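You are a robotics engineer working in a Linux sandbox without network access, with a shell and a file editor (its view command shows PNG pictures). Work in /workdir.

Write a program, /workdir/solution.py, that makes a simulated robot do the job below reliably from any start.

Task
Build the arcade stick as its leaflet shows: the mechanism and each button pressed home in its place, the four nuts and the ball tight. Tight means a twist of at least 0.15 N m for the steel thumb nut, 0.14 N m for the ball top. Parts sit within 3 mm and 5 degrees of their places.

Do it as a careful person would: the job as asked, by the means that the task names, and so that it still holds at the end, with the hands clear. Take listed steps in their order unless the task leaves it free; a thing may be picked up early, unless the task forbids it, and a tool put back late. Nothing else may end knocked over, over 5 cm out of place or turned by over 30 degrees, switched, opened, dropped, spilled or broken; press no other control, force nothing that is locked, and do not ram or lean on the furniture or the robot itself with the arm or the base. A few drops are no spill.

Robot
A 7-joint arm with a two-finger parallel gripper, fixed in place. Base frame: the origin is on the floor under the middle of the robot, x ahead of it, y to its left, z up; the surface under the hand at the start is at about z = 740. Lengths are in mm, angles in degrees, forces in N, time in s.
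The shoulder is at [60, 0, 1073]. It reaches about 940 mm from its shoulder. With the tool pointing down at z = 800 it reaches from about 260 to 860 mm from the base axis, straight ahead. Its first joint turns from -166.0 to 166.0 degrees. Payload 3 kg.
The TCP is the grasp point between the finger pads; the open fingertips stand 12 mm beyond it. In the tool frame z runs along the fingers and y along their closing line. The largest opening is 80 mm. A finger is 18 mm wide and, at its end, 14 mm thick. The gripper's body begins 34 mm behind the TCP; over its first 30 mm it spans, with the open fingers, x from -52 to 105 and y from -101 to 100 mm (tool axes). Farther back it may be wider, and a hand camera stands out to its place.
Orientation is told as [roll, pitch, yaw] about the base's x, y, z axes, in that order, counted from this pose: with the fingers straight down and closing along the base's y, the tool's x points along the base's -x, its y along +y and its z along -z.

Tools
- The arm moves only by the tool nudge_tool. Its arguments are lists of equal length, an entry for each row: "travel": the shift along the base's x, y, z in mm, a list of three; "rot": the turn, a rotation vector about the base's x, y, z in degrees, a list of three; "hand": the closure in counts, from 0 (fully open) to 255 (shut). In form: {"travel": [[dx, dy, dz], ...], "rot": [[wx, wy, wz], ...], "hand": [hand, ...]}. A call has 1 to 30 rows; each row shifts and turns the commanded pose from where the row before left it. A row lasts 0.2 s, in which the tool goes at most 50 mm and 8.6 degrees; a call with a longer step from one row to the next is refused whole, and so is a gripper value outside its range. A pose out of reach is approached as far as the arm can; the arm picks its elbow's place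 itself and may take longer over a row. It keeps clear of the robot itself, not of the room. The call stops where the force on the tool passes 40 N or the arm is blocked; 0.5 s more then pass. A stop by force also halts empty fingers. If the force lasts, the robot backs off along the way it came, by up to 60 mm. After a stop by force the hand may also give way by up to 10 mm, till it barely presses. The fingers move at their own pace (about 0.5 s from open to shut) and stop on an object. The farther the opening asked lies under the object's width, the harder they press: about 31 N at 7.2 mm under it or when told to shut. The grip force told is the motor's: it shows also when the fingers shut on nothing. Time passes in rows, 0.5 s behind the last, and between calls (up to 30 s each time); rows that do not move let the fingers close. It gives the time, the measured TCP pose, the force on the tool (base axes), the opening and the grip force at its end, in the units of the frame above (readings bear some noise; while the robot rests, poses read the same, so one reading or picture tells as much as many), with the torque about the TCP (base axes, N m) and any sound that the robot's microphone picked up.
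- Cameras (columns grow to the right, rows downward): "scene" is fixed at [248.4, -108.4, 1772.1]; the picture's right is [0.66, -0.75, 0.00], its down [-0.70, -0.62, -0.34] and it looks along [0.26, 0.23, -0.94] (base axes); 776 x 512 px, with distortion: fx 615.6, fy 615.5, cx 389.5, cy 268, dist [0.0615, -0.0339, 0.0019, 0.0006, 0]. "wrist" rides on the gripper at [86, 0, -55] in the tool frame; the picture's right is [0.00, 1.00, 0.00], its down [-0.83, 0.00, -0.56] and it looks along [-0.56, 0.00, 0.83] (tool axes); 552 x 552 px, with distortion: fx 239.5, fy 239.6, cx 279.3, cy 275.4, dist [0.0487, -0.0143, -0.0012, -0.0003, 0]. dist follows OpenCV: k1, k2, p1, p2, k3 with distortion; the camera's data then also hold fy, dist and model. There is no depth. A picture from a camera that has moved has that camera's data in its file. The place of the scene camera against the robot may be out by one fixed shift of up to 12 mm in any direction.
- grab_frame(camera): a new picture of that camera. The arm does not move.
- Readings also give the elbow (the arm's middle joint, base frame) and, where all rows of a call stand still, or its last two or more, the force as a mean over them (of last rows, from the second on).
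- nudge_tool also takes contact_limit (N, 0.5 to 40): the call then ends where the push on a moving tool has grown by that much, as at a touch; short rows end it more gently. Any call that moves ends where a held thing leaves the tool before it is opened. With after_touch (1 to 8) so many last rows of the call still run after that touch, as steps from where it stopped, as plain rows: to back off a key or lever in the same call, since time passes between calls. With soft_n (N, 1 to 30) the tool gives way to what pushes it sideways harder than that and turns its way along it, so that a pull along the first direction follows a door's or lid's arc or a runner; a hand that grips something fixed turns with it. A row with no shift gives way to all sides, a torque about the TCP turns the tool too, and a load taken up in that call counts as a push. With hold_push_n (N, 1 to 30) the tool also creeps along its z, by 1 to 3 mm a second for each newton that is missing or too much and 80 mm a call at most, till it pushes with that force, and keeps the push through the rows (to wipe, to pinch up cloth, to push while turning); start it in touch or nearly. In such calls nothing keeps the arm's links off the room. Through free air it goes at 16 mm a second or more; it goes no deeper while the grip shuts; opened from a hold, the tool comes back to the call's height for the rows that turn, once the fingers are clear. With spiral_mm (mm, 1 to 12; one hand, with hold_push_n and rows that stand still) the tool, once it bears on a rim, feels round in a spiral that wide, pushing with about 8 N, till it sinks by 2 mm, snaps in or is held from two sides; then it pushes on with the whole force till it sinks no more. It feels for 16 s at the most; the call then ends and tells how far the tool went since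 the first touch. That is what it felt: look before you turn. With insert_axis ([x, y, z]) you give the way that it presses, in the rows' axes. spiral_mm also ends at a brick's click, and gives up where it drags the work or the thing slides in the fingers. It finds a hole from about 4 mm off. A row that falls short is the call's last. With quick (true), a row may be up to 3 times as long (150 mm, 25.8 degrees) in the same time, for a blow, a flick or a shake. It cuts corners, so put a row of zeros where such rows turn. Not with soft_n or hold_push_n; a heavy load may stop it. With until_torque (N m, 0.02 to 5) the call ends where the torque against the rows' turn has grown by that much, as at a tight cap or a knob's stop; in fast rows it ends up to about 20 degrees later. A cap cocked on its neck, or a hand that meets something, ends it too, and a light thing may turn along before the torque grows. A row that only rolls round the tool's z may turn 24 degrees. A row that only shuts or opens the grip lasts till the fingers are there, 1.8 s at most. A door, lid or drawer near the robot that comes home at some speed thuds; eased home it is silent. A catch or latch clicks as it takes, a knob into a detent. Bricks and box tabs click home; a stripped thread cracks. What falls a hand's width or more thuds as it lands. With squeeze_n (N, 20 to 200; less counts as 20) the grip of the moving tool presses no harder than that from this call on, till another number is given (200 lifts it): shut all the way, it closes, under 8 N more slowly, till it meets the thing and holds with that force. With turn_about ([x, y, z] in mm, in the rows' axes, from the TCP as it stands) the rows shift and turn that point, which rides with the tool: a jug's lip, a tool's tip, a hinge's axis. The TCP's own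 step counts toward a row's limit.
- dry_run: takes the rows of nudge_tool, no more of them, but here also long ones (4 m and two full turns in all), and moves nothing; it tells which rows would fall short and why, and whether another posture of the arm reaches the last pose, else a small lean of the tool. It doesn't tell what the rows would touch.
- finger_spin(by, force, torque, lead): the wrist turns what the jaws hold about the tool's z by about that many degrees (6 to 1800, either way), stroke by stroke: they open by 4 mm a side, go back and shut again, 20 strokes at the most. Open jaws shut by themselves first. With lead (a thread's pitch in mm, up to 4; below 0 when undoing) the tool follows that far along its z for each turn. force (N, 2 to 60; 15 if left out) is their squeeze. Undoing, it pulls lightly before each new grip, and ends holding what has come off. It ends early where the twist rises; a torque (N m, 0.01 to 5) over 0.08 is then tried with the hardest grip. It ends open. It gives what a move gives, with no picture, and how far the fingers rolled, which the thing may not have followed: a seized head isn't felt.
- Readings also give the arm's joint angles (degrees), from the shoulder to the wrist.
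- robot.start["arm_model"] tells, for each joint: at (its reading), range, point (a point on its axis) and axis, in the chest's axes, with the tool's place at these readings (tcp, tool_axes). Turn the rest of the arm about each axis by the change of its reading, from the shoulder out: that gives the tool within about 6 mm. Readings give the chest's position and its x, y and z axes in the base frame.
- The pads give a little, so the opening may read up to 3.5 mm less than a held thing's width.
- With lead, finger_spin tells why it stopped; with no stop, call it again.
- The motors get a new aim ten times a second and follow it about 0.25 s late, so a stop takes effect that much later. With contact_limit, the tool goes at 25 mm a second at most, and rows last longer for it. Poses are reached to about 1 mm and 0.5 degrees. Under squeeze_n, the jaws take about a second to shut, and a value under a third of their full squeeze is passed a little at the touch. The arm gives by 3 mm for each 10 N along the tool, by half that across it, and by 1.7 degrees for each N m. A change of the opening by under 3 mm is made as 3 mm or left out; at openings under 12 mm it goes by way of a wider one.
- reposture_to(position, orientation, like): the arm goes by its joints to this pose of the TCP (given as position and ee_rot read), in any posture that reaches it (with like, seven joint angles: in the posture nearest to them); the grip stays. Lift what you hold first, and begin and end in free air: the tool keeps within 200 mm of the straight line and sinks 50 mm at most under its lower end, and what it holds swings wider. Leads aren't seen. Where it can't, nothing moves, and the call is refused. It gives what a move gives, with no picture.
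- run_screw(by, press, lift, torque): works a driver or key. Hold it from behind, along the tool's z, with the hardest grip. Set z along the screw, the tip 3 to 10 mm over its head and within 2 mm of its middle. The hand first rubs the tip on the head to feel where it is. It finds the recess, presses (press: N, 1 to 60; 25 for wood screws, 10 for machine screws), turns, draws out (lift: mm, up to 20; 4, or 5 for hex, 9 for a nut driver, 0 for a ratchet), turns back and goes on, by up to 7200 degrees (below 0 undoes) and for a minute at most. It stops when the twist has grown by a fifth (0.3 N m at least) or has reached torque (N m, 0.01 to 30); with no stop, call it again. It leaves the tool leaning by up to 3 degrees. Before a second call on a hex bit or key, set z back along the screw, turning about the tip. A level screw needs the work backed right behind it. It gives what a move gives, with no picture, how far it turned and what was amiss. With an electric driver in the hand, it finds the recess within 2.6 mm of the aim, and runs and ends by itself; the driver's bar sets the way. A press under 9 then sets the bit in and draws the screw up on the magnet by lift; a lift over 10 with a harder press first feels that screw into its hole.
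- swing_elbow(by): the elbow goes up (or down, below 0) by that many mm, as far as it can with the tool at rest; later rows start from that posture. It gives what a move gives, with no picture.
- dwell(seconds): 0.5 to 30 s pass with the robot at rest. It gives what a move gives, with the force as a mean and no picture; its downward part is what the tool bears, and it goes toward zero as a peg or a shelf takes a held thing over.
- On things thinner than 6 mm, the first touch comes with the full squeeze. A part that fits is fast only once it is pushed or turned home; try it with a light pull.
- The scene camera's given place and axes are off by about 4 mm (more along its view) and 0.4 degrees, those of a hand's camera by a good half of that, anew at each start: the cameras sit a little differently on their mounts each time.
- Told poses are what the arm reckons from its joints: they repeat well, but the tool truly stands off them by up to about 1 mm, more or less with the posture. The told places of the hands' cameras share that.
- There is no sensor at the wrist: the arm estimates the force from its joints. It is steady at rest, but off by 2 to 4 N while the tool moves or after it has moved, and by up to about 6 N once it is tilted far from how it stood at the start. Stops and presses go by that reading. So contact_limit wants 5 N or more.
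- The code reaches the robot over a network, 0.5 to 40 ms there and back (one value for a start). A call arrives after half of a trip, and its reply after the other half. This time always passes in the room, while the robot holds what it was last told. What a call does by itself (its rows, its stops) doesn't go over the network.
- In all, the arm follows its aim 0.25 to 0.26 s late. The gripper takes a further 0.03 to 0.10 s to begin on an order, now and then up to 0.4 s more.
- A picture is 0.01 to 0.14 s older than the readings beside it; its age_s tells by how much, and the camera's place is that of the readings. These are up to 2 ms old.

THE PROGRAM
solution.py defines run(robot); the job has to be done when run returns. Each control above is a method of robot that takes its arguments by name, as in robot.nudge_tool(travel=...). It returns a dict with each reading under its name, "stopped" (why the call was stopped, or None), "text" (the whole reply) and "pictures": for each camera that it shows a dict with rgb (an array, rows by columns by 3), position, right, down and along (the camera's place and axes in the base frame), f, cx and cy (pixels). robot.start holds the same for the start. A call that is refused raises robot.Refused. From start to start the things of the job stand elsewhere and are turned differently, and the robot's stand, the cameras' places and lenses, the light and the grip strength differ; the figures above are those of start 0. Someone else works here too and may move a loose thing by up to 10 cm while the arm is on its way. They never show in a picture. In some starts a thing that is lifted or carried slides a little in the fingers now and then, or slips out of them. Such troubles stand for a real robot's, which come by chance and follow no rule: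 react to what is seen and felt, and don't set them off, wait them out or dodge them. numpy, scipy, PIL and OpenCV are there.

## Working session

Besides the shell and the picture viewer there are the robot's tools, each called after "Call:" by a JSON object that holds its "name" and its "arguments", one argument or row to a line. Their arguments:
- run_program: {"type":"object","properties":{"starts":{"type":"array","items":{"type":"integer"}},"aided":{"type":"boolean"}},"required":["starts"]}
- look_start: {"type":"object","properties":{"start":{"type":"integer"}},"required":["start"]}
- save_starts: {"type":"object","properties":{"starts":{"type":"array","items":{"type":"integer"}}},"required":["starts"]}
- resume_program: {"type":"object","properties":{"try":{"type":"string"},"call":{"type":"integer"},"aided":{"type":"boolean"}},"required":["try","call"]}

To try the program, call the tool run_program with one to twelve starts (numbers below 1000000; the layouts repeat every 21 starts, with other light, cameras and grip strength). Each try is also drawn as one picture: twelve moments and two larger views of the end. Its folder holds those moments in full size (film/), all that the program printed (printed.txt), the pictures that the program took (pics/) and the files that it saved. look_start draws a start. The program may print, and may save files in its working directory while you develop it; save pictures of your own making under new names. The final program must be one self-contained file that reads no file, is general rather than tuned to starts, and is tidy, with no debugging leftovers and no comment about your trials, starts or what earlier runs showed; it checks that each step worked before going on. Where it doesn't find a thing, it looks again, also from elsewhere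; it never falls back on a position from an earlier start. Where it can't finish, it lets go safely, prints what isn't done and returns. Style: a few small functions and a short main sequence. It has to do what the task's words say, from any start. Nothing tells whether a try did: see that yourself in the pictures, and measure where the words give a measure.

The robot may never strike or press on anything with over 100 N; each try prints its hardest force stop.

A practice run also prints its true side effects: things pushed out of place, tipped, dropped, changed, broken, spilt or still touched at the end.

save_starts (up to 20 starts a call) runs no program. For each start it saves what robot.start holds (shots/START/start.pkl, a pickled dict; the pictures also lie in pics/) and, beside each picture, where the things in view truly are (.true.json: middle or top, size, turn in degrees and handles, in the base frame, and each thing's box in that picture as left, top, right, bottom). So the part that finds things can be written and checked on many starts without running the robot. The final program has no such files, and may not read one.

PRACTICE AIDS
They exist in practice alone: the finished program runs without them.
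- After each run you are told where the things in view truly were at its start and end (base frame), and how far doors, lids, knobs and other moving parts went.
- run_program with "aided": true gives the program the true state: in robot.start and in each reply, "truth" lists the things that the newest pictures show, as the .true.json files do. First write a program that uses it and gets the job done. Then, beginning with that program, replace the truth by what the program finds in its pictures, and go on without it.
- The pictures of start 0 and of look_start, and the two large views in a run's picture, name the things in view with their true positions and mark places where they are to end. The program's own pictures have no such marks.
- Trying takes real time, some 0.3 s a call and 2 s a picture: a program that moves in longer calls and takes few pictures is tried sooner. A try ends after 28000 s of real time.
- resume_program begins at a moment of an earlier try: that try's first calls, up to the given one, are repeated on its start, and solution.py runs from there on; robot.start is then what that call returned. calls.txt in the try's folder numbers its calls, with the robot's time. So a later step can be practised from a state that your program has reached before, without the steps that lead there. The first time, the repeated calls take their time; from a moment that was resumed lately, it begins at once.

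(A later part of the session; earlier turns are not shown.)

Call:
{"name": "run_program", "arguments": {
  "starts": [1,2,7,8,9,10,12,13,14,15,17,18],
  "aided": true
}}

```text
start 1: the program ran to its end; ended at 410 s after 206 calls; force stops 0; side effects: none; picture: runs/027_start1/film.png
truly, at the start (base frame, mm): encoder board middle [-7.0, 707.0, 769.0], turned -45.0 degrees; control panel middle [141.0, 803.0, 777.0], turned -45.0 degrees; shaft sleeve middle [427.0, 361.0, 771.0], turned -174.0 degrees; dust washer middle [438.0, 297.0, 764.0], turned -45.0 degrees; joystick mechanism middle [76.0, 601.0, 775.0], turned 44.0 degrees; ball top middle [385.0, 275.0, 767.0], turned -48.0 degrees; steel thumb nut middle [197.0, 536.0, 756.0], turned 90.0 degrees; steel thumb nut middle [206.0, 486.0, 756.0], turned -45.0 degrees; steel thumb nut middle [266.0, 471.0, 756.0], turned 24.0 degrees; steel thumb nut middle [286.0, 407.0, 756.0], turned -45.0 degrees; arcade button middle [552.0, 334.0, 770.0], turned -45.0 degrees; arcade button middle [631.0, 458.0, 768.0], turned -102.0 degrees; arcade button middle [644.0, 336.0, 770.0], turned -45.0 degrees; arcade button middle [507.0, 380.0, 770.0], turned -45.0 degrees; arcade button middle [554.0, 426.0, 770.0], turned -45.0 degrees; arcade button middle [257.0, 360.0, 768.0], turned 53.0 degrees
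truly, at the end (base frame, mm): encoder board middle [370.0, 545.0, 773.0], turned -78.0 degrees; control panel middle [141.0, 803.0, 777.0], turned -45.0 degrees; shaft sleeve middle [427.0, 361.0, 771.0], turned -174.0 degrees; dust washer middle [438.0, 297.0, 764.0], turned -45.0 degrees; joystick mechanism middle [276.0, 616.0, 801.0], turned 135.0 degrees; ball top middle [385.0, 275.0, 767.0], turned -48.0 degrees; steel thumb nut middle [197.0, 536.0, 756.0], turned 90.0 degrees; steel thumb nut middle [206.0, 486.0, 756.0], turned -45.0 degrees; steel thumb nut middle [266.0, 471.0, 756.0], turned 24.0 degrees; steel thumb nut middle [286.0, 407.0, 756.0], turned -45.0 degrees; arcade button middle [552.0, 334.0, 770.0], turned -45.0 degrees; arcade button middle [631.0, 458.0, 768.0], turned -102.0 degrees; arcade button middle [644.0, 336.0, 770.0], turned -45.0 degrees; arcade button middle [507.0, 380.0, 770.0], turned -45.0 degrees; arcade button middle [554.0, 426.0, 770.0], turned -45.0 degrees; arcade button middle [257.0, 360.0, 768.0], turned 53.0 degrees
Trouble with the encoder board: the encoder board has slipped out.
Trouble with the encoder board: there is no way to take the encoder board.
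Trouble with the encoder board: the encoder board is no longer there.
Trouble with the encoder board: the fingers did not get round the part.
Trouble with the encoder board: there is no way to take the encoder board.
Trouble with the encoder board: there is no way to take the encoder board.
Trouble with the encoder board: there is no way to take the encoder board.
FAILED 1 the encoder board could not be built in

start 2: the program ran to its end; ended at 146 s after 76 calls; force stops 0; side effects: none; picture: runs/027_start2/film.png
truly, at the start (base frame, mm): encoder board middle [495.0, 555.0, 769.0], turned -90.0 degrees; control panel middle [667.0, 518.0, 777.0], turned -90.0 degrees; shaft sleeve middle [463.0, 285.0, 771.0], turned 90.0 degrees; dust washer middle [520.0, -50.0, 764.0], turned -90.0 degrees; joystick mechanism middle [477.0, 350.0, 775.0], turned -60.0 degrees; ball top middle [755.0, -187.0, 767.0], turned 24.0 degrees; steel thumb nut middle [506.0, 282.0, 756.0], turned 177.0 degrees; steel thumb nut middle [490.0, 248.0, 756.0], turned -90.0 degrees; steel thumb nut middle [490.0, 192.0, 756.0], turned -90.0 degrees; steel thumb nut middle [522.0, 121.0, 756.0], turned -83.0 degrees; arcade button middle [627.0, -104.0, 770.0], turned -90.0 degrees; arcade button middle [764.0, 8.0, 768.0], turned 135.0 degrees; arcade button middle [693.0, -168.0, 770.0], turned -90.0 degrees; arcade button middle [591.0, -32.0, 768.0], turned 66.0 degrees; arcade button middle [693.0, -40.0, 770.0], turned -90.0 degrees; arcade button middle [442.0, 184.0, 768.0], turned -103.0 degrees
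truly, at the end (base frame, mm): encoder board middle [495.0, 555.0, 769.0], turned -90.0 degrees; control panel middle [667.0, 518.0, 777.0], turned -90.0 degrees; shaft sleeve middle [463.0, 285.0, 771.0], turned 90.0 degrees; dust washer middle [520.0, -50.0, 764.0], turned -90.0 degrees; joystick mechanism middle [477.0, 350.0, 775.0], turned -60.0 degrees; ball top middle [755.0, -187.0, 767.0], turned 24.0 degrees; steel thumb nut middle [506.0, 282.0, 756.0], turned 177.0 degrees; steel thumb nut middle [490.0, 248.0, 756.0], turned -90.0 degrees; steel thumb nut middle [490.0, 192.0, 756.0], turned -90.0 degrees; arcade button middle [442.0, 184.0, 768.0], turned -103.0 degrees; start button middle [572.0, -134.0, 763.0], turned -128.0 degrees; plywood housing middle [635.0, 220.0, 782.0], turned -90.0 degrees; arcade stick kit board middle [605.0, 220.0, 757.0], turned -90.0 degrees
Trouble with the joystick mechanism: there is no way to take the joystick mechanism.
Trouble with the joystick mechanism: there is no way to take the joystick mechanism.
Trouble with the joystick mechanism: there is no way to take the joystick mechanism.
Trouble with the joystick mechanism: there is no way to take the joystick mechanism.
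Trouble with the joystick mechanism: there is no way to take the joystick mechanism.
Trouble with the joystick mechanism: there is no way to take the joystick mechanism.
Trouble with the joystick mechanism: there is no way to take the joystick mechanism.
FAILED 0 the joystick mechanism could not be built in

start 7: the program ran to its end; ended at 2228 s after 868 calls; force stops 0; side effects: none; picture: runs/027_start7/film.png
truly, at the start (base frame, mm): encoder board middle [64.0, 636.0, 769.0], turned -45.0 degrees; control panel middle [211.0, 732.0, 777.0], turned -45.0 degrees; shaft sleeve middle [475.0, 204.0, 771.0], turned 58.0 degrees; dust washer middle [509.0, 226.0, 764.0], turned -45.0 degrees; joystick mechanism middle [165.0, 501.0, 775.0], turned 120.0 degrees; ball top middle [725.0, 207.0, 767.0], turned -50.0 degrees; steel thumb nut middle [244.0, 483.0, 756.0], turned -131.0 degrees; steel thumb nut middle [277.0, 416.0, 756.0], turned -45.0 degrees; steel thumb nut middle [317.0, 376.0, 756.0], turned -45.0 degrees; steel thumb nut middle [371.0, 366.0, 756.0], turned 43.0 degrees; arcade button middle [589.0, 220.0, 768.0], turned 19.0 degrees; arcade button middle [586.0, 449.0, 768.0], turned -43.0 degrees; arcade button middle [715.0, 265.0, 770.0], turned -45.0 degrees; arcade button middle [578.0, 309.0, 770.0], turned -45.0 degrees; arcade button middle [624.0, 356.0, 770.0], turned -45.0 degrees; arcade button middle [589.0, 98.0, 768.0], turned 109.0 degrees
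truly, at the end (base frame, mm): control panel middle [399.0, 498.0, 805.0], turned -45.0 degrees; shaft sleeve middle [346.0, 545.0, 815.0], turned 102.0 degrees; dust washer middle [346.0, 545.0, 808.0], turned -16.0 degrees; ball top middle [346.0, 545.0, 853.0], turned -1.0 degrees; steel thumb nut middle [266.0, 530.0, 812.0], turned 49.0 degrees; steel thumb nut middle [367.0, 630.0, 812.0], turned 138.0 degrees; steel thumb nut middle [531.0, 466.0, 812.0], turned 124.0 degrees; steel thumb nut middle [430.0, 366.0, 812.0], turned -117.0 degrees; arcade button middle [410.0, 501.0, 799.0], turned 48.0 degrees; arcade button middle [439.0, 422.0, 799.0], turned 33.0 degrees; arcade button middle [467.0, 450.0, 799.0], turned -45.0 degrees; arcade button middle [382.0, 472.0, 799.0], turned -29.0 degrees; arcade button middle [415.0, 451.0, 799.0], turned -30.0 degrees; arcade button middle [443.0, 479.0, 799.0], turned 139.0 degrees; start button middle [440.0, 539.0, 799.0], turned 0.0 degrees; start button middle [467.0, 512.0, 799.0], turned 11.0 degrees
Trouble with the ball top: the ball top did not stay on its thread.

start 8: the program ran to its end; ended at 2011 s after 810 calls; force stops 0; side effects: none; picture: runs/027_start8/film.png
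truly, at the start (base frame, mm): encoder board middle [-7.0, 707.0, 769.0], turned -45.0 degrees; control panel middle [141.0, 803.0, 777.0], turned -45.0 degrees; shaft sleeve middle [350.0, 316.0, 771.0], turned -70.0 degrees; dust washer middle [438.0, 297.0, 764.0], turned -45.0 degrees; joystick mechanism middle [50.0, 581.0, 775.0], turned 172.0 degrees; ball top middle [460.0, 195.0, 767.0], turned 21.0 degrees; steel thumb nut middle [167.0, 526.0, 756.0], turned -45.0 degrees; steel thumb nut middle [206.0, 486.0, 756.0], turned -45.0 degrees; steel thumb nut middle [246.0, 447.0, 756.0], turned -45.0 degrees; steel thumb nut middle [322.0, 416.0, 756.0], turned -171.0 degrees; arcade button middle [523.0, 288.0, 768.0], turned -89.0 degrees; arcade button middle [668.0, 425.0, 768.0], turned 119.0 degrees; arcade button middle [644.0, 336.0, 770.0], turned -45.0 degrees; arcade button middle [486.0, 342.0, 768.0], turned -170.0 degrees; arcade button middle [554.0, 426.0, 770.0], turned -45.0 degrees; arcade button middle [401.0, 248.0, 768.0], turned -107.0 degrees
truly, at the end (base frame, mm): control panel middle [327.0, 568.0, 805.0], turned -45.0 degrees; shaft sleeve middle [275.0, 614.0, 815.0], turned -55.0 degrees; dust washer middle [275.0, 614.0, 808.0], turned -15.0 degrees; ball top middle [274.0, 614.0, 853.0], turned 53.0 degrees; steel thumb nut middle [195.0, 599.0, 812.0], turned 158.0 degrees; steel thumb nut middle [295.0, 700.0, 812.0], turned 132.0 degrees; steel thumb nut middle [459.0, 537.0, 812.0], turned 119.0 degrees; steel thumb nut middle [359.0, 436.0, 812.0], turned -69.0 degrees; arcade button middle [338.0, 571.0, 799.0], turned -89.0 degrees; arcade button middle [371.0, 550.0, 799.0], turned 150.0 degrees; arcade button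 middle [395.0, 520.0, 799.0], turned -14.0 degrees; arcade button middle [310.0, 543.0, 799.0], turned -140.0 degrees; arcade button middle [342.0, 522.0, 799.0], turned -14.0 degrees; arcade button middle [367.0, 492.0, 799.0], turned -77.0 degrees; start button middle [367.0, 609.0, 799.0], turned 1.0 degrees; start button middle [394.0, 583.0, 799.0], turned -113.0 degrees

start 9: the program ran to its end; ended at 149 s after 75 calls; force stops 0; side effects: none; picture: runs/027_start9/film.png
truly, at the start (base frame, mm): encoder board middle [28.0, 672.0, 769.0], turned -45.0 degrees; control panel middle [176.0, 767.0, 777.0], turned -45.0 degrees; shaft sleeve middle [594.0, 180.0, 771.0], turned 63.0 degrees; dust washer middle [474.0, 262.0, 764.0], turned -45.0 degrees; joystick mechanism middle [132.0, 612.0, 775.0], turned 40.0 degrees; ball top middle [484.0, 190.0, 767.0], turned 126.0 degrees; steel thumb nut middle [202.0, 532.0, 756.0], turned 35.0 degrees; steel thumb nut middle [274.0, 443.0, 756.0], turned -52.0 degrees; steel thumb nut middle [349.0, 363.0, 756.0], turned -49.0 degrees; steel thumb nut middle [332.0, 404.0, 756.0], turned 84.0 degrees; arcade button middle [588.0, 299.0, 770.0], turned -45.0 degrees; arcade button middle [395.0, 679.0, 768.0], turned 40.0 degrees; arcade button middle [680.0, 301.0, 770.0], turned -45.0 degrees; arcade button middle [537.0, 273.0, 768.0], turned -66.0 degrees; arcade button middle [589.0, 391.0, 770.0], turned -45.0 degrees; arcade button middle [477.0, 351.0, 768.0], turned 169.0 degrees
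truly, at the end (base frame, mm): encoder board middle [28.0, 672.0, 769.0], turned -45.0 degrees; control panel middle [176.0, 767.0, 777.0], turned -45.0 degrees; shaft sleeve middle [594.0, 180.0, 771.0], turned 63.0 degrees; joystick mechanism middle [132.0, 612.0, 775.0], turned 40.0 degrees; ball top middle [484.0, 190.0, 767.0], turned 126.0 degrees; steel thumb nut middle [202.0, 532.0, 756.0], turned 35.0 degrees; arcade button middle [588.0, 299.0, 770.0], turned -45.0 degrees; arcade button middle [395.0, 679.0, 768.0], turned 40.0 degrees; arcade button middle [680.0, 301.0, 770.0], turned -45.0 degrees; arcade button middle [537.0, 273.0, 768.0], turned -66.0 degrees; arcade button middle [589.0, 391.0, 770.0], turned -45.0 degrees; start button middle [634.0, 346.0, 770.0], turned -45.0 degrees; start button middle [633.0, 254.0, 770.0], turned -45.0 degrees; plywood housing middle [364.0, 534.0, 782.0], turned -45.0 degrees; arcade stick kit board middle [343.0, 513.0, 757.0], turned -45.0 degrees; arcade stick leaflet middle [538.0, 727.0, 873.0], turned -46.0 degrees
Trouble with the joystick mechanism: there is no way to take the joystick mechanism.
Trouble with the joystick mechanism: there is no way to take the joystick mechanism.
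Trouble with the joystick mechanism: there is no way to take the joystick mechanism.
Trouble with the joystick mechanism: there is no way to take the joystick mechanism.
Trouble with the joystick mechanism: there is no way to take the joystick mechanism.
Trouble with the joystick mechanism: there is no way to take the joystick mechanism.
Trouble with the joystick mechanism: there is no way to take the joystick mechanism.
FAILED 0 the joystick mechanism could not be built in

start 10: the program ran to its end; ended at 2707 s after 1048 calls; force stops 0; side effects: none; picture: runs/027_start10/film.png
truly, at the start (base frame, mm): encoder board middle [545.0, 455.0, 769.0], turned -90.0 degrees; control panel middle [717.0, 418.0, 777.0], turned -90.0 degrees; shaft sleeve middle [602.0, -229.0, 771.0], turned -117.0 degrees; dust washer middle [570.0, -150.0, 764.0], turned -90.0 degrees; joystick mechanism middle [504.0, 346.0, 775.0], turned 106.0 degrees; ball top middle [516.0, -302.0, 767.0], turned 147.0 degrees; steel thumb nut middle [540.0, 204.0, 756.0], turned -90.0 degrees; steel thumb nut middle [538.0, 134.0, 756.0], turned -177.0 degrees; steel thumb nut middle [572.0, 96.0, 756.0], turned 124.0 degrees; steel thumb nut middle [549.0, 44.0, 756.0], turned 178.0 degrees; arcade button middle [677.0, -204.0, 770.0], turned -90.0 degrees; arcade button middle [808.0, -109.0, 768.0], turned 49.0 degrees; arcade button middle [743.0, -268.0, 770.0], turned -90.0 degrees; arcade button middle [677.0, -140.0, 770.0], turned -90.0 degrees; arcade button middle [743.0, -140.0, 770.0], turned -90.0 degrees; arcade button middle [624.0, -80.0, 768.0], turned 105.0 degrees
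truly, at the end (base frame, mm): control panel middle [684.0, 120.0, 805.0], turned -90.0 degrees; shaft sleeve middle [681.0, 190.0, 815.0], turned -86.0 degrees; dust washer middle [681.0, 190.0, 808.0], turned -60.0 degrees; ball top middle [680.0, 190.0, 853.0], turned -164.0 degrees; steel thumb nut middle [613.0, 236.0, 812.0], turned 119.0 degrees; steel thumb nut middle [755.0, 236.0, 812.0], turned -40.0 degrees; steel thumb nut middle [755.0, 4.0, 812.0], turned -75.0 degrees; steel thumb nut middle [613.0, 4.0, 812.0], turned -17.0 degrees; arcade button middle [694.0, 114.0, 799.0], turned 0.0 degrees; arcade button middle [702.0, 76.0, 799.0], turned 93.0 degrees; arcade button middle [698.0, 38.0, 799.0], turned -75.0 degrees; arcade button middle [654.0, 114.0, 799.0], turned -60.0 degrees; arcade button middle [662.0, 76.0, 799.0], turned -75.0 degrees; arcade button middle [658.0, 38.0, 799.0], turned 104.0 degrees; start button middle [742.0, 119.0, 799.0], turned -104.0 degrees; start button middle [742.0, 81.0, 799.0], turned -75.0 degrees
Trouble with the thumb nut: the thumb nut did not go into its seat.
Trouble with the thumb nut: the thumb nut is no longer there.
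Trouble with the ball top: the ball top did not stay on its thread.

start 12: the program ran to its end; ended at 2432 s after 905 calls; force stops 0; side effects: as kit is still touched; picture: runs/027_start12/film.png
truly, at the start (base frame, mm): encoder board middle [64.0, 636.0, 769.0], turned -45.0 degrees; control panel middle [211.0, 732.0, 777.0], turned -45.0 degrees; shaft sleeve middle [206.0, 419.0, 771.0], turned 168.0 degrees; dust washer middle [509.0, 226.0, 764.0], turned -45.0 degrees; joystick mechanism middle [156.0, 475.0, 775.0], turned -60.0 degrees; ball top middle [528.0, 96.0, 767.0], turned 9.0 degrees; steel thumb nut middle [238.0, 455.0, 756.0], turned -45.0 degrees; steel thumb nut middle [308.0, 426.0, 756.0], turned 35.0 degrees; steel thumb nut middle [317.0, 376.0, 756.0], turned -45.0 degrees; steel thumb nut middle [398.0, 334.0, 756.0], turned 93.0 degrees; arcade button middle [623.0, 264.0, 770.0], turned -45.0 degrees; arcade button middle [639.0, 405.0, 768.0], turned 141.0 degrees; arcade button middle [715.0, 265.0, 770.0], turned -45.0 degrees; arcade button middle [578.0, 309.0, 770.0], turned -45.0 degrees; arcade button middle [548.0, 261.0, 768.0], turned -27.0 degrees; arcade button middle [783.0, 304.0, 768.0], turned -100.0 degrees
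truly, at the end (base frame, mm): control panel middle [398.0, 498.0, 805.0], turned -45.0 degrees; shaft sleeve middle [206.0, 419.0, 771.0], turned 168.0 degrees; dust washer middle [509.0, 226.0, 764.0], turned -45.0 degrees; joystick mechanism middle [346.0, 545.0, 801.0], turned 135.0 degrees; ball top middle [528.0, 96.0, 767.0], turned 9.0 degrees; steel thumb nut middle [266.0, 530.0, 812.0], turned 165.0 degrees; steel thumb nut middle [530.0, 466.0, 812.0], turned -157.0 degrees; steel thumb nut middle [367.0, 630.0, 812.0], turned 142.0 degrees; steel thumb nut middle [430.0, 365.0, 812.0], turned -70.0 degrees; arcade button middle [410.0, 501.0, 799.0], turned -31.0 degrees; arcade button middle [438.0, 422.0, 799.0], turned 141.0 degrees; arcade button middle [466.0, 450.0, 799.0], turned -30.0 degrees; arcade button middle [381.0, 473.0, 799.0], turned -30.0 degrees; arcade button middle [414.0, 452.0, 799.0], turned -12.0 degrees; arcade button middle [442.0, 480.0, 799.0], turned -70.0 degrees; start button middle [440.0, 539.0, 799.0], turned 34.0 degrees
Trouble with the joystick mechanism: a move was stopped: stopped in row 6: the held thing left the tool; the commanded pose is now the measured one.
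Trouble with the control panel: a move was stopped: stopped in row 4: the held thing left the tool; the commanded pose is now the measured one.
Trouble with the white button: a move was stopped: stopped in row 9: the held thing left the tool; the commanded pose is now the measured one.
Trouble with the white button: the fingers did not get round the part.
Trouble with the white button: the fingers did not get round the part.
Trouble with the white button: the fingers did not get round the part.
Trouble with the white button: the fingers did not get round the part.
Trouble with the white button: the fingers did not get round the part.
Trouble with the white button: the fingers did not get round the part.
Trouble with the white button: the fingers did not get round the part.
FAILED 14 the white button could not be built in

start 13: the program ran to its end; ended at 400 s after 237 calls; force stops 0; side effects: none; picture: runs/027_start13/film.png
truly, at the start (base frame, mm): encoder board middle [445.0, 505.0, 769.0], turned -90.0 degrees; control panel middle [617.0, 468.0, 777.0], turned -90.0 degrees; shaft sleeve middle [398.0, 230.0, 771.0], turned 138.0 degrees; dust washer middle [470.0, -100.0, 764.0], turned -90.0 degrees; joystick mechanism middle [401.0, 345.0, 775.0], turned -112.0 degrees; ball top middle [415.0, -206.0, 767.0], turned 106.0 degrees; steel thumb nut middle [440.0, 254.0, 756.0], turned -90.0 degrees; steel thumb nut middle [440.0, 217.0, 756.0], turned 124.0 degrees; steel thumb nut middle [463.0, 160.0, 756.0], turned 4.0 degrees; steel thumb nut middle [440.0, 86.0, 756.0], turned -90.0 degrees; arcade button middle [525.0, -189.0, 768.0], turned 177.0 degrees; arcade button middle [715.0, 21.0, 768.0], turned -43.0 degrees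; arcade button middle [643.0, -218.0, 770.0], turned -90.0 degrees; arcade button middle [577.0, -90.0, 770.0], turned -90.0 degrees; arcade button middle [643.0, -90.0, 770.0], turned -90.0 degrees; arcade button middle [394.0, -126.0, 768.0], turned -22.0 degrees
truly, at the end (base frame, mm): encoder board middle [585.0, 122.0, 770.0], turned 90.0 degrees; control panel middle [585.0, 171.0, 805.0], turned -90.0 degrees; shaft sleeve middle [398.0, 230.0, 771.0], turned 138.0 degrees; joystick mechanism middle [581.0, 240.0, 801.0], turned 90.0 degrees; ball top middle [415.0, -206.0, 767.0], turned 106.0 degrees; steel thumb nut middle [440.0, 254.0, 756.0], turned -90.0 degrees; steel thumb nut middle [440.0, 217.0, 756.0], turned 124.0 degrees; steel thumb nut middle [463.0, 160.0, 756.0], turned 4.0 degrees; steel thumb nut middle [440.0, 86.0, 756.0], turned -90.0 degrees; arcade button middle [715.0, 21.0, 768.0], turned -43.0 degrees; arcade button middle [394.0, -126.0, 768.0], turned -22.0 degrees; plywood housing middle [585.0, 170.0, 782.0], turned -90.0 degrees; arcade stick kit board middle [555.0, 170.0, 757.0], turned -90.0 degrees; arcade stick leaflet middle [850.0, 170.0, 873.0], turned -90.0 degrees
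Trouble with the thumb nut: there is no way to take the thumb nut.
Trouble with the thumb nut: there is no way to take the thumb nut.
Trouble with the thumb nut: there is no way to take the thumb nut.
Trouble with the thumb nut: there is no way to take the thumb nut.
Trouble with the thumb nut: there is no way to take the thumb nut.
Trouble with the thumb nut: there is no way to take the thumb nut.
Trouble with the thumb nut: there is no way to take the thumb nut.
FAILED 3 the thumb nut could not be built in

start 14: the program ran to its end; ended at 2750 s after 974 calls; force stops 0; side effects: none; picture: runs/027_start14/film.png
truly, at the start (base frame, mm): encoder board middle [64.0, 707.0, 769.0], turned -45.0 degrees; control panel middle [211.0, 803.0, 777.0], turned -45.0 degrees; shaft sleeve middle [695.0, 226.0, 760.0], turned -141.0 degrees; dust washer middle [509.0, 297.0, 764.0], turned -45.0 degrees; joystick mechanism middle [183.0, 570.0, 775.0], turned -111.0 degrees; ball top middle [527.0, 183.0, 767.0], turned -20.0 degrees; steel thumb nut middle [238.0, 526.0, 756.0], turned -45.0 degrees; steel thumb nut middle [301.0, 508.0, 756.0], turned 74.0 degrees; steel thumb nut middle [333.0, 473.0, 756.0], turned 46.0 degrees; steel thumb nut middle [377.0, 415.0, 756.0], turned 46.0 degrees; arcade button middle [623.0, 334.0, 770.0], turned -45.0 degrees; arcade button middle [594.0, 552.0, 768.0], turned -89.0 degrees; arcade button middle [588.0, 289.0, 768.0], turned -122.0 degrees; arcade button middle [578.0, 380.0, 770.0], turned -45.0 degrees; arcade button middle [624.0, 426.0, 770.0], turned -45.0 degrees; arcade button middle [375.0, 332.0, 768.0], turned -1.0 degrees
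truly, at the end (base frame, mm): control panel middle [398.0, 569.0, 805.0], turned -45.0 degrees; shaft sleeve middle [347.0, 616.0, 815.0], turned -94.0 degrees; dust washer middle [346.0, 616.0, 808.0], turned -16.0 degrees; ball top middle [347.0, 616.0, 853.0], turned 27.0 degrees; steel thumb nut middle [267.0, 601.0, 812.0], turned 165.0 degrees; steel thumb nut middle [367.0, 701.0, 812.0], turned -102.0 degrees; steel thumb nut middle [531.0, 536.0, 812.0], turned -151.0 degrees; steel thumb nut middle [430.0, 436.0, 812.0], turned -146.0 degrees; arcade button middle [409.0, 572.0, 799.0], turned -14.0 degrees; arcade button middle [437.0, 492.0, 799.0], turned -44.0 degrees; arcade button middle [465.0, 521.0, 799.0], turned -106.0 degrees; arcade button middle [381.0, 543.0, 799.0], turned -14.0 degrees; arcade button middle [413.0, 522.0, 799.0], turned -30.0 degrees; arcade button middle [441.0, 550.0, 799.0], turned -1.0 degrees; start button middle [439.0, 610.0, 799.0], turned 1.0 degrees; start button middle [466.0, 583.0, 799.0], turned -34.0 degrees
Trouble with the thumb nut: the thumb nut has slid in the fingers.
Trouble with the thumb nut: the thumb nut did not get tight.
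Trouble with the ball top: the ball top did not stay on its thread.

start 15: the program ran to its end; ended at 1892 s after 648 calls; force stops 0; side effects: none; picture: runs/027_start15/film.png
truly, at the start (base frame, mm): encoder board middle [445.0, 555.0, 769.0], turned -90.0 degrees; control panel middle [617.0, 518.0, 777.0], turned -90.0 degrees; shaft sleeve middle [561.0, 54.0, 771.0], turned -29.0 degrees; dust washer middle [470.0, -50.0, 764.0], turned -90.0 degrees; joystick mechanism middle [447.0, 406.0, 775.0], turned -88.0 degrees; ball top middle [503.0, -216.0, 767.0], turned -16.0 degrees; steel thumb nut middle [475.0, 322.0, 756.0], turned -161.0 degrees; steel thumb nut middle [440.0, 248.0, 756.0], turned -90.0 degrees; steel thumb nut middle [440.0, 192.0, 756.0], turned -90.0 degrees; steel thumb nut middle [440.0, 136.0, 756.0], turned -90.0 degrees; arcade button middle [577.0, -104.0, 770.0], turned -90.0 degrees; arcade button middle [715.0, 224.0, 768.0], turned -39.0 degrees; arcade button middle [643.0, -168.0, 770.0], turned -90.0 degrees; arcade button middle [577.0, -40.0, 770.0], turned -90.0 degrees; arcade button middle [643.0, -40.0, 770.0], turned -90.0 degrees; arcade button middle [476.0, -138.0, 768.0], turned 41.0 degrees
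truly, at the end (base frame, mm): control panel middle [583.0, 221.0, 805.0], turned -90.0 degrees; shaft sleeve middle [561.0, 54.0, 771.0], turned -29.0 degrees; dust washer middle [470.0, -50.0, 764.0], turned -90.0 degrees; joystick mechanism middle [579.0, 290.0, 801.0], turned 90.0 degrees; ball top middle [503.0, -216.0, 767.0], turned -17.0 degrees; steel thumb nut middle [512.0, 336.0, 812.0], turned 15.0 degrees; steel thumb nut middle [512.0, 104.0, 812.0], turned 86.0 degrees; arcade button middle [593.0, 215.0, 799.0], turned -60.0 degrees; arcade button middle [557.0, 139.0, 799.0], turned 21.0 degrees; arcade button middle [597.0, 139.0, 799.0], turned -60.0 degrees; arcade button middle [553.0, 215.0, 799.0], turned -76.0 degrees; arcade button middle [561.0, 177.0, 799.0], turned -76.0 degrees; arcade button middle [601.0, 177.0, 799.0], turned 78.0 degrees; start button middle [535.0, -152.0, 763.0], turned 36.0 degrees; start button middle [577.0, -168.0, 770.0], turned -90.0 degrees; arcade stick kit board middle [555.0, 220.0, 757.0], turned -90.0 degrees
Trouble with the white button: there is no way to take the white button.
Trouble with the white button: there is no way to take the white button.
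Trouble with the white button: there is no way to take the white button.
Trouble with the white button: there is no way to take the white button.
Trouble with the white button: there is no way to take the white button.
Trouble with the white button: there is no way to take the white button.
Trouble with the white button: there is no way to take the white button.
FAILED 13 the white button could not be built in

start 17: the program ran to its end; ended at 1030 s after 466 calls; force stops 0; side effects: none; picture: runs/027_start17/film.png
truly, at the start (base frame, mm): encoder board middle [99.0, 672.0, 769.0], turned -45.0 degrees; control panel middle [247.0, 767.0, 777.0], turned -45.0 degrees; shaft sleeve middle [453.0, 235.0, 771.0], turned -40.0 degrees; dust washer middle [544.0, 262.0, 764.0], turned -45.0 degrees; joystick mechanism middle [207.0, 533.0, 775.0], turned -59.0 degrees; ball top middle [431.0, 273.0, 767.0], turned -59.0 degrees; steel thumb nut middle [273.0, 491.0, 756.0], turned -45.0 degrees; steel thumb nut middle [368.0, 448.0, 756.0], turned -42.0 degrees; steel thumb nut middle [379.0, 390.0, 756.0], turned 143.0 degrees; steel thumb nut middle [432.0, 374.0, 756.0], turned -180.0 degrees; arcade button middle [605.0, 282.0, 768.0], turned -51.0 degrees; arcade button middle [485.0, 672.0, 768.0], turned -62.0 degrees; arcade button middle [750.0, 301.0, 770.0], turned -45.0 degrees; arcade button middle [645.0, 239.0, 768.0], turned 145.0 degrees; arcade button middle [660.0, 391.0, 770.0], turned -45.0 degrees; arcade button middle [761.0, 145.0, 757.0], turned -150.0 degrees
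truly, at the end (base frame, mm): encoder board middle [469.0, 500.0, 770.0], turned -45.0 degrees; control panel middle [434.0, 534.0, 805.0], turned -45.0 degrees; shaft sleeve middle [453.0, 235.0, 771.0], turned -40.0 degrees; dust washer middle [545.0, 262.0, 764.0], turned -45.0 degrees; joystick mechanism middle [382.0, 580.0, 801.0], turned 135.0 degrees; ball top middle [431.0, 273.0, 767.0], turned -59.0 degrees; steel thumb nut middle [302.0, 565.0, 812.0], turned 157.0 degrees; steel thumb nut middle [368.0, 448.0, 756.0], turned -42.0 degrees; steel thumb nut middle [379.0, 390.0, 756.0], turned 143.0 degrees; steel thumb nut middle [484.0, 375.0, 756.0], turned 74.0 degrees; arcade button middle [605.0, 282.0, 768.0], turned -51.0 degrees; arcade button middle [485.0, 672.0, 768.0], turned -62.0 degrees; arcade button middle [750.0, 301.0, 770.0], turned -45.0 degrees; arcade button middle [645.0, 239.0, 768.0], turned 145.0 degrees; arcade button middle [660.0, 391.0, 770.0], turned -45.0 degrees; start button middle [705.0, 346.0, 770.0], turned -45.0 degrees
Trouble with the thumb nut: the thumb nut did not come up.
Trouble with the thumb nut: the thumb nut did not stay on its thread.
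Trouble with the thumb nut: the thumb nut did not stay on its thread.
Trouble with the thumb nut: there is no way to take the thumb nut.
Trouble with the thumb nut: there is no way to take the thumb nut.
Trouble with the thumb nut: there is no way to take the thumb nut.
Trouble with the thumb nut: there is no way to take the thumb nut.
FAILED 4 the thumb nut could not be built in

start 18: the program ran to its end; ended at 2432 s after 827 calls; force stops 0; side effects: none; picture: runs/027_start18/film.png
truly, at the start (base frame, mm): encoder board middle [28.0, 742.0, 769.0], turned -45.0 degrees; control panel middle [176.0, 838.0, 777.0], turned -45.0 degrees; shaft sleeve middle [308.0, 392.0, 771.0], turned 79.0 degrees; dust washer middle [474.0, 332.0, 764.0], turned -45.0 degrees; joystick mechanism middle [136.0, 651.0, 775.0], turned 34.0 degrees; ball top middle [540.0, 194.0, 767.0], turned 31.0 degrees; steel thumb nut middle [202.0, 561.0, 756.0], turned -45.0 degrees; steel thumb nut middle [242.0, 522.0, 756.0], turned -45.0 degrees; steel thumb nut middle [281.0, 482.0, 756.0], turned -45.0 degrees; steel thumb nut middle [348.0, 444.0, 756.0], turned -47.0 degrees; arcade button middle [551.0, 313.0, 768.0], turned 4.0 degrees; arcade button middle [561.0, 578.0, 768.0], turned -142.0 degrees; arcade button middle [680.0, 371.0, 770.0], turned -45.0 degrees; arcade button middle [542.0, 415.0, 770.0], turned -45.0 degrees; arcade button middle [589.0, 462.0, 770.0], turned -45.0 degrees; arcade button middle [437.0, 413.0, 768.0], turned 178.0 degrees
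truly, at the end (base frame, mm): control panel middle [364.0, 604.0, 805.0], turned -45.0 degrees; shaft sleeve middle [313.0, 651.0, 815.0], turned 93.0 degrees; dust washer middle [313.0, 651.0, 808.0], turned -15.0 degrees; ball top middle [312.0, 651.0, 853.0], turned 79.0 degrees; steel thumb nut middle [232.0, 637.0, 812.0], turned 165.0 degrees; steel thumb nut middle [333.0, 736.0, 812.0], turned 139.0 degrees; steel thumb nut middle [496.0, 571.0, 812.0], turned 122.0 degrees; steel thumb nut middle [395.0, 472.0, 812.0], turned 116.0 degrees; arcade button middle [375.0, 607.0, 799.0], turned 34.0 degrees; arcade button middle [408.0, 586.0, 799.0], turned -82.0 degrees; arcade button middle [432.0, 556.0, 799.0], turned -15.0 degrees; arcade button middle [347.0, 579.0, 799.0], turned -15.0 degrees; arcade button middle [379.0, 557.0, 799.0], turned -30.0 degrees; arcade button middle [403.0, 528.0, 799.0], turned -167.0 degrees; start button middle [432.0, 618.0, 799.0], turned -15.0 degrees; start button middle [405.0, 645.0, 799.0], turned -46.0 degrees
```

```bash
cd /workdir
for s in 2 9 13 15; do echo "== $s"; grep -E "examine|TROUBLE" runs/027_start$s/log.txt | tail -2 | cut -c1-150; done; echo; grep -E "^step 1" -A22 runs/027_start1/log.txt | cut -c1-170
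```

```text
== 2
  examine joystick mechanism 0.78 2 [-165.3 -178.7   38.2] T95.1 az30 yaw120.2 [-0.1  0.2  0.6]
  TROUBLE there is no way to take the joystick mechanism [-151.3 -170.5  122.6    0.3   -0.1  218.7]  80.0
== 9
  examine joystick mechanism 0.77 2 [-223.5 -151.1   39.2] T94.6 az85 yaw175.4 [-0.  -0.   1.8]
  TROUBLE there is no way to take the joystick mechanism [-222.7 -134.8  122.1    0.1    0.1  214. ]  80.0
== 13
  examine thumb nut 1.0 2 [ -83.9 -144.8   11.4] T0.6 az-147 yaw-0.0 [-0.3 -0.3  0.7]
  TROUBLE there is no way to take the thumb nut [ -83.4 -144.3  100.9    0.     0.2   30.2]  78.1
== 15
  examine white button 0.9 2 [355.5 -51.1  22.6] T85.0 az14 yaw15.9 [ 0.1 -0.1  0.8]
  TROUBLE there is no way to take the white button [378.3 -44.6  88.8   0.1   0.1 163.9]  36.1

step 1 encoder board call 92 t 171.8 wall 20:50:39 cpu 35
  examine encoder board 0.84 2 [-335.5 -140.4   25.1] T0.4 az26 yaw-180.0 [-0.5  0.6  1.7]
  take encoder board [-335.5 -140.4   23. ] T0.0 az27 yaw-179.8 [-335.5 -140.4   39.5   -0.    -0.   -89.8]
   poised 0.66 1
  TROUBLE the encoder board has slipped out [48.1 -0.5 61.1  0.  -0.2 89.9]  0.0
stock 16 missing ['encoder board']
stock2 17 missing []
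  examine encoder board 0.67 2 [49.7  1.4 27.4] T2.7 az-34 yaw145.3 [ 8.4 -0.3  2. ]
  TROUBLE there is no way to take the encoder board [ 41.4   1.4 111.    0.1  -0.2  11.3]  6.1
  examine encoder board 0.68 2 [50.4  1.1 27.3] T2.2 az81 yaw143.9 [ 0.6 -0.3  2.3]
  take encoder board [50.4  1.1 27.3] T2.2 az81 yaw143.9 [  50.5    1.7   43.8    1.    -2.  -126.1]
   poised 0.26 1
  TROUBLE the encoder board is no longer there [ 50.7   1.4  63.7   0.8  -2.2 233.9]  27.9
  examine encoder board 0.7 2 [50.6  0.8 27.7] T3.3 az147 yaw143.5 [ 0.2 -0.2  0.3]
  take encoder board [50.6  0.8 25.4] T3.3 az147 yaw143.5 [49.8  1.3 41.9 -3.3 -0.2 53.5]
   poised 0.62 1
  TROUBLE the fingers did not get round the part [49.   2.4 46.3 -2.9 -0.1 53.4] stopped in row 8: the force on the tool changed by as much as was aske 27.9
  examine encoder board 0.84 2 [47.4 11.1 28.1] T9.3 az130 yaw147.2 [-3.2 10.3  2.6]
  TROUBLE there is no way to take the encoder board [ 50.6   0.7 109.7   0.1  -0.2 190.5]  34.0
  examine encoder board 0.83 2 [47.3 11.6 28.4] T9.9 az128 yaw146.9 [-0.1  0.5  1.8]
  TROUBLE there is no way to take the encoder board [ 48.   11.2 111.4   0.   -0.2  10.7]  39.9
  examine encoder board 0.83 2 [47.5 12.  28.4] T10.5 az127 yaw146.9 [0.2 0.4 1.4]
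  TROUBLE there is no way to take the encoder board [ 47.3  12.  113.    0.1  -0.1 190.7]  46.0
```

```bash
cd /workdir; grep -E "^step 4" -A32 runs/027_start17/log.txt | cut -c1-190; grep -E "^step 14" -A14 runs/027_start12/log.txt | cut -c1-190
```

```text
step 4 thumb nut call 286 t 732.5 wall 21:01:07 cpu 136
  follow 0.81 [-0.5  0.4 -1.7] 0.0
  examine thumb nut 1.02 2 [ 111.9 -115.3    8.4] T0.0 az-168 yaw-0.0 [ 0.7  1.4 -2.7]
  take thumb nut [ 111.9 -115.3   10.7] T0.0 az-168 yaw-0.0 [ 111.9 -115.3   27.3   -0.   -24.    90. ]
   poised 0.55 1
  TROUBLE the thumb nut did not come up [ 111.7 -115.6   59.6    0.2  -24.4   90.1]  29.2
  follow 0.84 [-2.8 -0.   1. ] 0.0
  examine thumb nut 1.02 2 [ 114.2 -115.4    8.7] T0.2 az-90 yaw-0.0 [  2.7  -0.2 -18.3]
  take thumb nut [ 114.2 -115.4   10.7] T0.0 az-90 yaw-0.0 [ 114.2 -115.4   27.3    0.   -24.    90. ]
   poised 0.53 1
   set down 0 [ 120.  -140.1   27.5    0.   -23.9  120. ]
   held 0.50 SLID 0.66 [-3.8  0.4 10.7] [ -0.2 -15.3   0.2] w 19.3 true [-0.3  0.1 -0.6] T0/0
   set down 0 [ 122.3 -143.2   37.4    0.    -8.6  120. ]
   held 0.81  0.83 [-2.9  0.   2.9] [-0.4 -0.7  0.2] w 19.3 true [  4.8  -0.7 -11.9] T15/0
   touch -8.8
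  examine thumb nut 1.01 2 [ 125.5 -147.8    8.6] T0.5 az-154 yaw-0.0 [ 5.  -7.4  6.7]
  take thumb nut [ 125.4 -147.8   10.7] T0.0 az-154 yaw-0.0 [ 125.4 -147.8   25.7   -0.     0.   120. ]
   poised 0.96 1
   held 0.92  0.93 [ 0.1 -0.7 -0.6] [ 0.2 -1.7  0. ] w 19.3 true [-0.6 -0.4 -0.3] T1/0
   lowered 5.3 [0.2 0.2] [-2.1, -0.7, 4.8] False
   spin 1800 [116.8 -69.7  85.5] fingers rolled: 180.0 | strokes: 2 | stopped: the grip shut on nothing
  TROUBLE the thumb nut did not stay on its thread [116.8 -69.7  85.5  -0.1   0.2 134.6]  31.9
  at seat 0.56 [ 0.3 -1.2 -2. ] 0.5 -0.0
   spin 1800 [116.4 -72.5  85.4] fingers rolled: 0.0 | strokes: 0 | stopped: the jaws are shut, and hold nothing
  TROUBLE the thumb nut did not stay on its thread [116.4 -72.5  85.4  -0.1   0.1 100.8]  31.9
  at seat 0.4 [-0.3  0.  -0.5] 1.3 -0.0
stock 14 missing []
  follow 0.86 [ 3.6 -0.3 -2.9] 0.0
  examine thumb nut 1.02 2 [146.9 -77.2   8.4] T0.4 az-114 yaw-0.0 [-0.8  1.  -0. ]
  TROUBLE there is no way to take the thumb nut [147.3 -78.   98.8  -0.1   0.2  82.7]  38.0
  follow 0.88 [-0.   0.1 -2.6] 0.0
  examine thumb nut 1.03 2 [146.8 -77.6   8.2] T0.4 az-101 yaw-0.0 [-0.1 -0.3 -2.5]
  TROUBLE there is no way to take the thumb nut [147.2 -77.3 100.6  -0.3  -0.1  82.9]  44.1
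step 14 white button call 813 t 2295.5 wall 21:26:00 cpu 105
  examine white button 0.9 2 [414.1 -58.1  22.2] T84.9 az143 yaw141.6 [-0.2  0.1 -0.5]
  take white button [414.  -57.9  21.4] T84.0 az143 yaw142.1 [394.2 -42.9  32.7  -8.  -23.9 -36.3]
   poised 0.83 1
  TROUBLE the fingers did not get round the part [394.7 -42.1  40.8  -7.8 -24.  -36.5] stopped in row 11: the force on the tool changed by as much as was ask 40.0
  examine white button 0.91 2 [414.1 -58.5  22.8] T85.2 az142 yaw141.9 [ 0.1 -0.4  0.9]
  take white button [414.  -58.4  21.4] T84.0 az142 yaw142.1 [394.3 -43.2  28.8   0.   48.  142.4]
   poised 0.9 1
  TROUBLE the fingers did not get round the part [394.7 -44.1  35.1  -0.1  47.9 142.5] stopped in row 11: the force on the tool changed by as much as was ask 39.7
  examine white button 0.91 2 [413.8 -58.2  22.6] T85.1 az142 yaw141.8 [-0.2  0.2  0.7]
  take white button [413.8 -58.1  21.4] T84.0 az142 yaw142.1 [394.1 -43.   32.8  -8.  -23.9 -36.7]
   poised 0.83 1
  TROUBLE the fingers did not get round the part [395.2 -42.6  40.7  -7.7 -23.7 -36.5] stopped in row 11: the force on the tool changed by as much as was ask 39.7
  examine white button 0.9 2 [413.8 -58.3  22.9] T85.2 az143 yaw142.1 [-0.  -0.2  1. ]
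  take white button [413.8 -58.2  23.7] T84.0 az143 yaw142.3 [394.  -43.2  30.9   0.   48.  142.7]
```

```bash
cd /workdir; head -1 runs/027_start17/log.txt; grep -h "^kit" runs/027_start*/log.txt | cut -c1-100; for s in 7 8 10 12 14 15 17 18; do echo -n "$s: "; grep -E "follow" runs/027_start$s/log.txt | awk '{$1="";print}' | tr -s ' ' | tr '\n' '|' | cut -c1-260; echo; done; awk '$1>=300 && $1<=312' runs/027_start17/calls.log | cut -c1-200
```

```text
kit [434.6 533.9 740. ] -45.01 [-3.03, -1.95, 1.57, -0.06, -0.05, -0.05]
kit [329.7 569.  740. ] -45.15 [0.54, -0.42, 1.73, -0.2, -0.13, -0.14]
kit [685.5 119.9 740. ] -89.79 [-0.59, 2.09, -4.33, 0.14, 0.01, 0.01]
kit [399.7 499.4 740. ] -44.94 [-1.32, 1.25, 3.28, -0.06, 0.07, 0.07]
kit [584.6 170.4 740. ] -90.07 [-0.69, 2.54, -4.26, -0.1, 0.03, 0.04]
kit [399.2 569.4 740. ] -45.33 [2.95, 0.74, 5.05, -0.23, 0.04, 0.02]
kit [584.9 220.  740. ] -89.89 [1.39, 0.87, -1.64, -0.02, 0.11, 0.1]
kit [434.6 533.9 740. ] -45.01 [-3.03, -1.95, 1.57, -0.06, -0.05, -0.05]
kit [364.  604.8 740. ] -45.16 [2.02, 1.79, 2.96, -0.23, 0.03, 0.04]
kit [634.2 221.  740. ] -89.99 [1.01, 0.59, 0.81, -0.25, 0.07, 0.06]
kit [399.6 498.4 740. ] -44.93 [1.35, -1.94, -1.76, 0.13, -0.17, -0.17]
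kit [329.1 568.9 740. ] -45.16 [0.2, 0.36, 2.7, -0.08, -0.08, -0.08]
kit [364.3 534.8 740. ] -44.79 [2.46, 0.51, -0.3, -0.13, -0.05, -0.04]
7:  0.88 [ 0.2 0.4 -0.4] 0.0| 0.85 [ 0.2 -0.8 -0.5] 0.0| 0.93 [-0.3 -0.5 -0.4] 0.0| 0.93 [ 0.3 -0.2 -0.3] 0.0| 0.84 [0.1 0. 0.5] -0.09| 0.44 [-0.6 0.1 1.3] 0.0|

8:  0.87 [-0. -0.4 -0.5] 0.0| 0.86 [ 0.4 0.8 -0.7] 0.0| 0.94 [-0.9 -1.3 -1. ] 0.0| 0.94 [ 0.2 -0.8 -0.7] 0.0| 0.79 [-0.4 -0.5 -0.1] 0.21| 0.49 [-2.2 -2.8 0.1] 0.0|

10:  0.87 [0.1 0.4 0. ] 0.0| 0.86 [-0.2 -1.3 -0.1] 0.0| 0.87 [ 0.7 -0.2 0. ] 0.0| 0.82 [ 0. -0.4 0.2] 0.0| 0.88 [ 0.1 -0.1 0.2] 0.0| 0.86 [0.2 1. 0.4] 0.0| 0.82 [-0.6 -0.6 0.8] -0.39| 0.52 [2. 2.3 0.1] 0.0|

12:  0.87 [-0.5 -0.2 -0.6] 0.0| 0.85 [ 0.6 -0.1 -0.4] 0.0| 0.94 [-1. -1.4 -0.2] 0.0| 0.93 [ 1.3 0. -1. ] 0.0| 0.82 [-1.4 0.3 0.2] -0.21|

14:  0.89 [ 0.6 -0.4 -0.4] 0.0| 0.89 [ 0. 1. -0.8] 0.0| 0.9 [ 0.2 -0.1 -0.7] 0.0| 0.94 [-0.2 -1. -0.9] 0.0| 0.92 [ 0.2 0.2 -0.5] 0.0| 0.82 [-0.9 -1.4 -0. ] -0.25| 0.4 [1.8 1.3 0.6] 0.0|

15:  0.88 [-0.4 0.6 -0.1] 0.0| 0.83 [-0.3 -0.7 -0. ] 0.0| 0.88 [ 0.4 -2. -0.8] 0.0| 0.92 [ 0.4 0.5 -0.6] 0.0| 0.8 [-1. -0.5 0.5] -0.2|

17:  0.9 [ 0.5 -0.1 -2.6] 0.0| 0.81 [-0.5 0.4 -1.7] 0.0| 0.84 [-2.8 -0. 1. ] 0.0| 0.86 [ 3.6 -0.3 -2.9] 0.0| 0.88 [-0. 0.1 -2.6] 0.0| 0.87 [-0.2 -0. -2.5] 0.0| 0.86 [-0.1 -0.1 -2.2] 0.0|

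18:  0.92 [ 0.4 -0.1 -0.4] 0.0| 0.79 [-0.2 0.6 -0.6] 0.0| 0.87 [ 0.7 -1.5 -1.2] 0.0| 0.94 [-0.1 0.7 -0.7] 0.0| 0.84 [-0.5 -0.4 0.3] -0.32| 0.51 [-1.5 -1.3 0.6] 0.0|

300 754.9 repos 0  [ 111.8 -115.4  101.4] [-0.2, -0.1, 45.0] w 30.9 F [ 0.  -0.1  2. ] M [0.23, -0.05, -0.03] 
301 756.6 nudge 6  [ 112.3 -114.9   81.7] [0.4, -23.8, 45.0] w 30.9 F [ 0.8 -0.6  2. ] M [0.01, 0.04, 0.18] 
303 760.4 nudge 16 {'contact_limit': 8} [ 111.4 -115.4   27.2] [-0.1, -23.9, 45.2] w 30.9 F [-0.7 -0.3  0.2] M [0.01, 0.02, 0.13] 
304 761.1 nudge 1  [ 112.8 -115.1   27.2] [-0.1, -23.9, 44.6] w 30.9 F [ 0.1 -0.9  1. ] M [0.06, 0.01, 0.06] 
305 761.8 nudge 1  [ 111.7 -115.3   27.3] [0.1, -24.3, 45.0] w 30.9 F [-0.1 -0.6  0.7] M [0.05, -0.05, 0.06] 
306 763.2 nudge 1 {'squeeze_n': 20} [ 111.5 -115.3   27.3] [0.2, -24.4, 45.0] w 19.3 F [-0.2 -0.6  0.7] M [0.05, -0.06, 0.05] 
307 764.4 nudge 4 {'contact_limit': 15} [ 111.5 -115.3   43.6] [0.2, -24.4, 45.0] w 9.0 F [-0.2 -2.1  0. ] M [0.16, -0.2, -0.08] stopped in row 4: the held thing left the tool; the commanded pose is n
308 765.3 nudge 1 {'squeeze_n': 200} [ 111.5 -115.3   43.6] [0.2, -24.4, 45.0] w 29.2 F [-0.3 -2.  -0.1] M [0.16, -0.21, -0.08] 
309 766.4 nudge 3  [ 111.7 -115.6   59.6] [0.2, -24.4, 45.0] w 29.2 F [-0.9 -0.5  0.8] M [-0.01, -0.1, -0.01] 
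310 767.3 nudge 1 {'squeeze_n': 200} [ 111.8 -115.6   60.5] [0.2, -24.4, 45.0] w 35.1 F [-1.2 -0.9  0.7] M [0.08, -0.23, 0.08] 
311 769.3 nudge 7 {'contact_limit': 15} [ 111.8 -115.6   85.1] [0.2, -24.4, 45.0] w 35.1 F [-1.1 -1.   2.1] M [-0.1, -0.07, -0.16] 
312 771.2 nudge 7  [115.8 -70.5 118.9] [0.1, 0.2, 44.9] w 35.1 F [ 0.8 -1.   2.2] M [0.19, 0.08, 0.08] 
```

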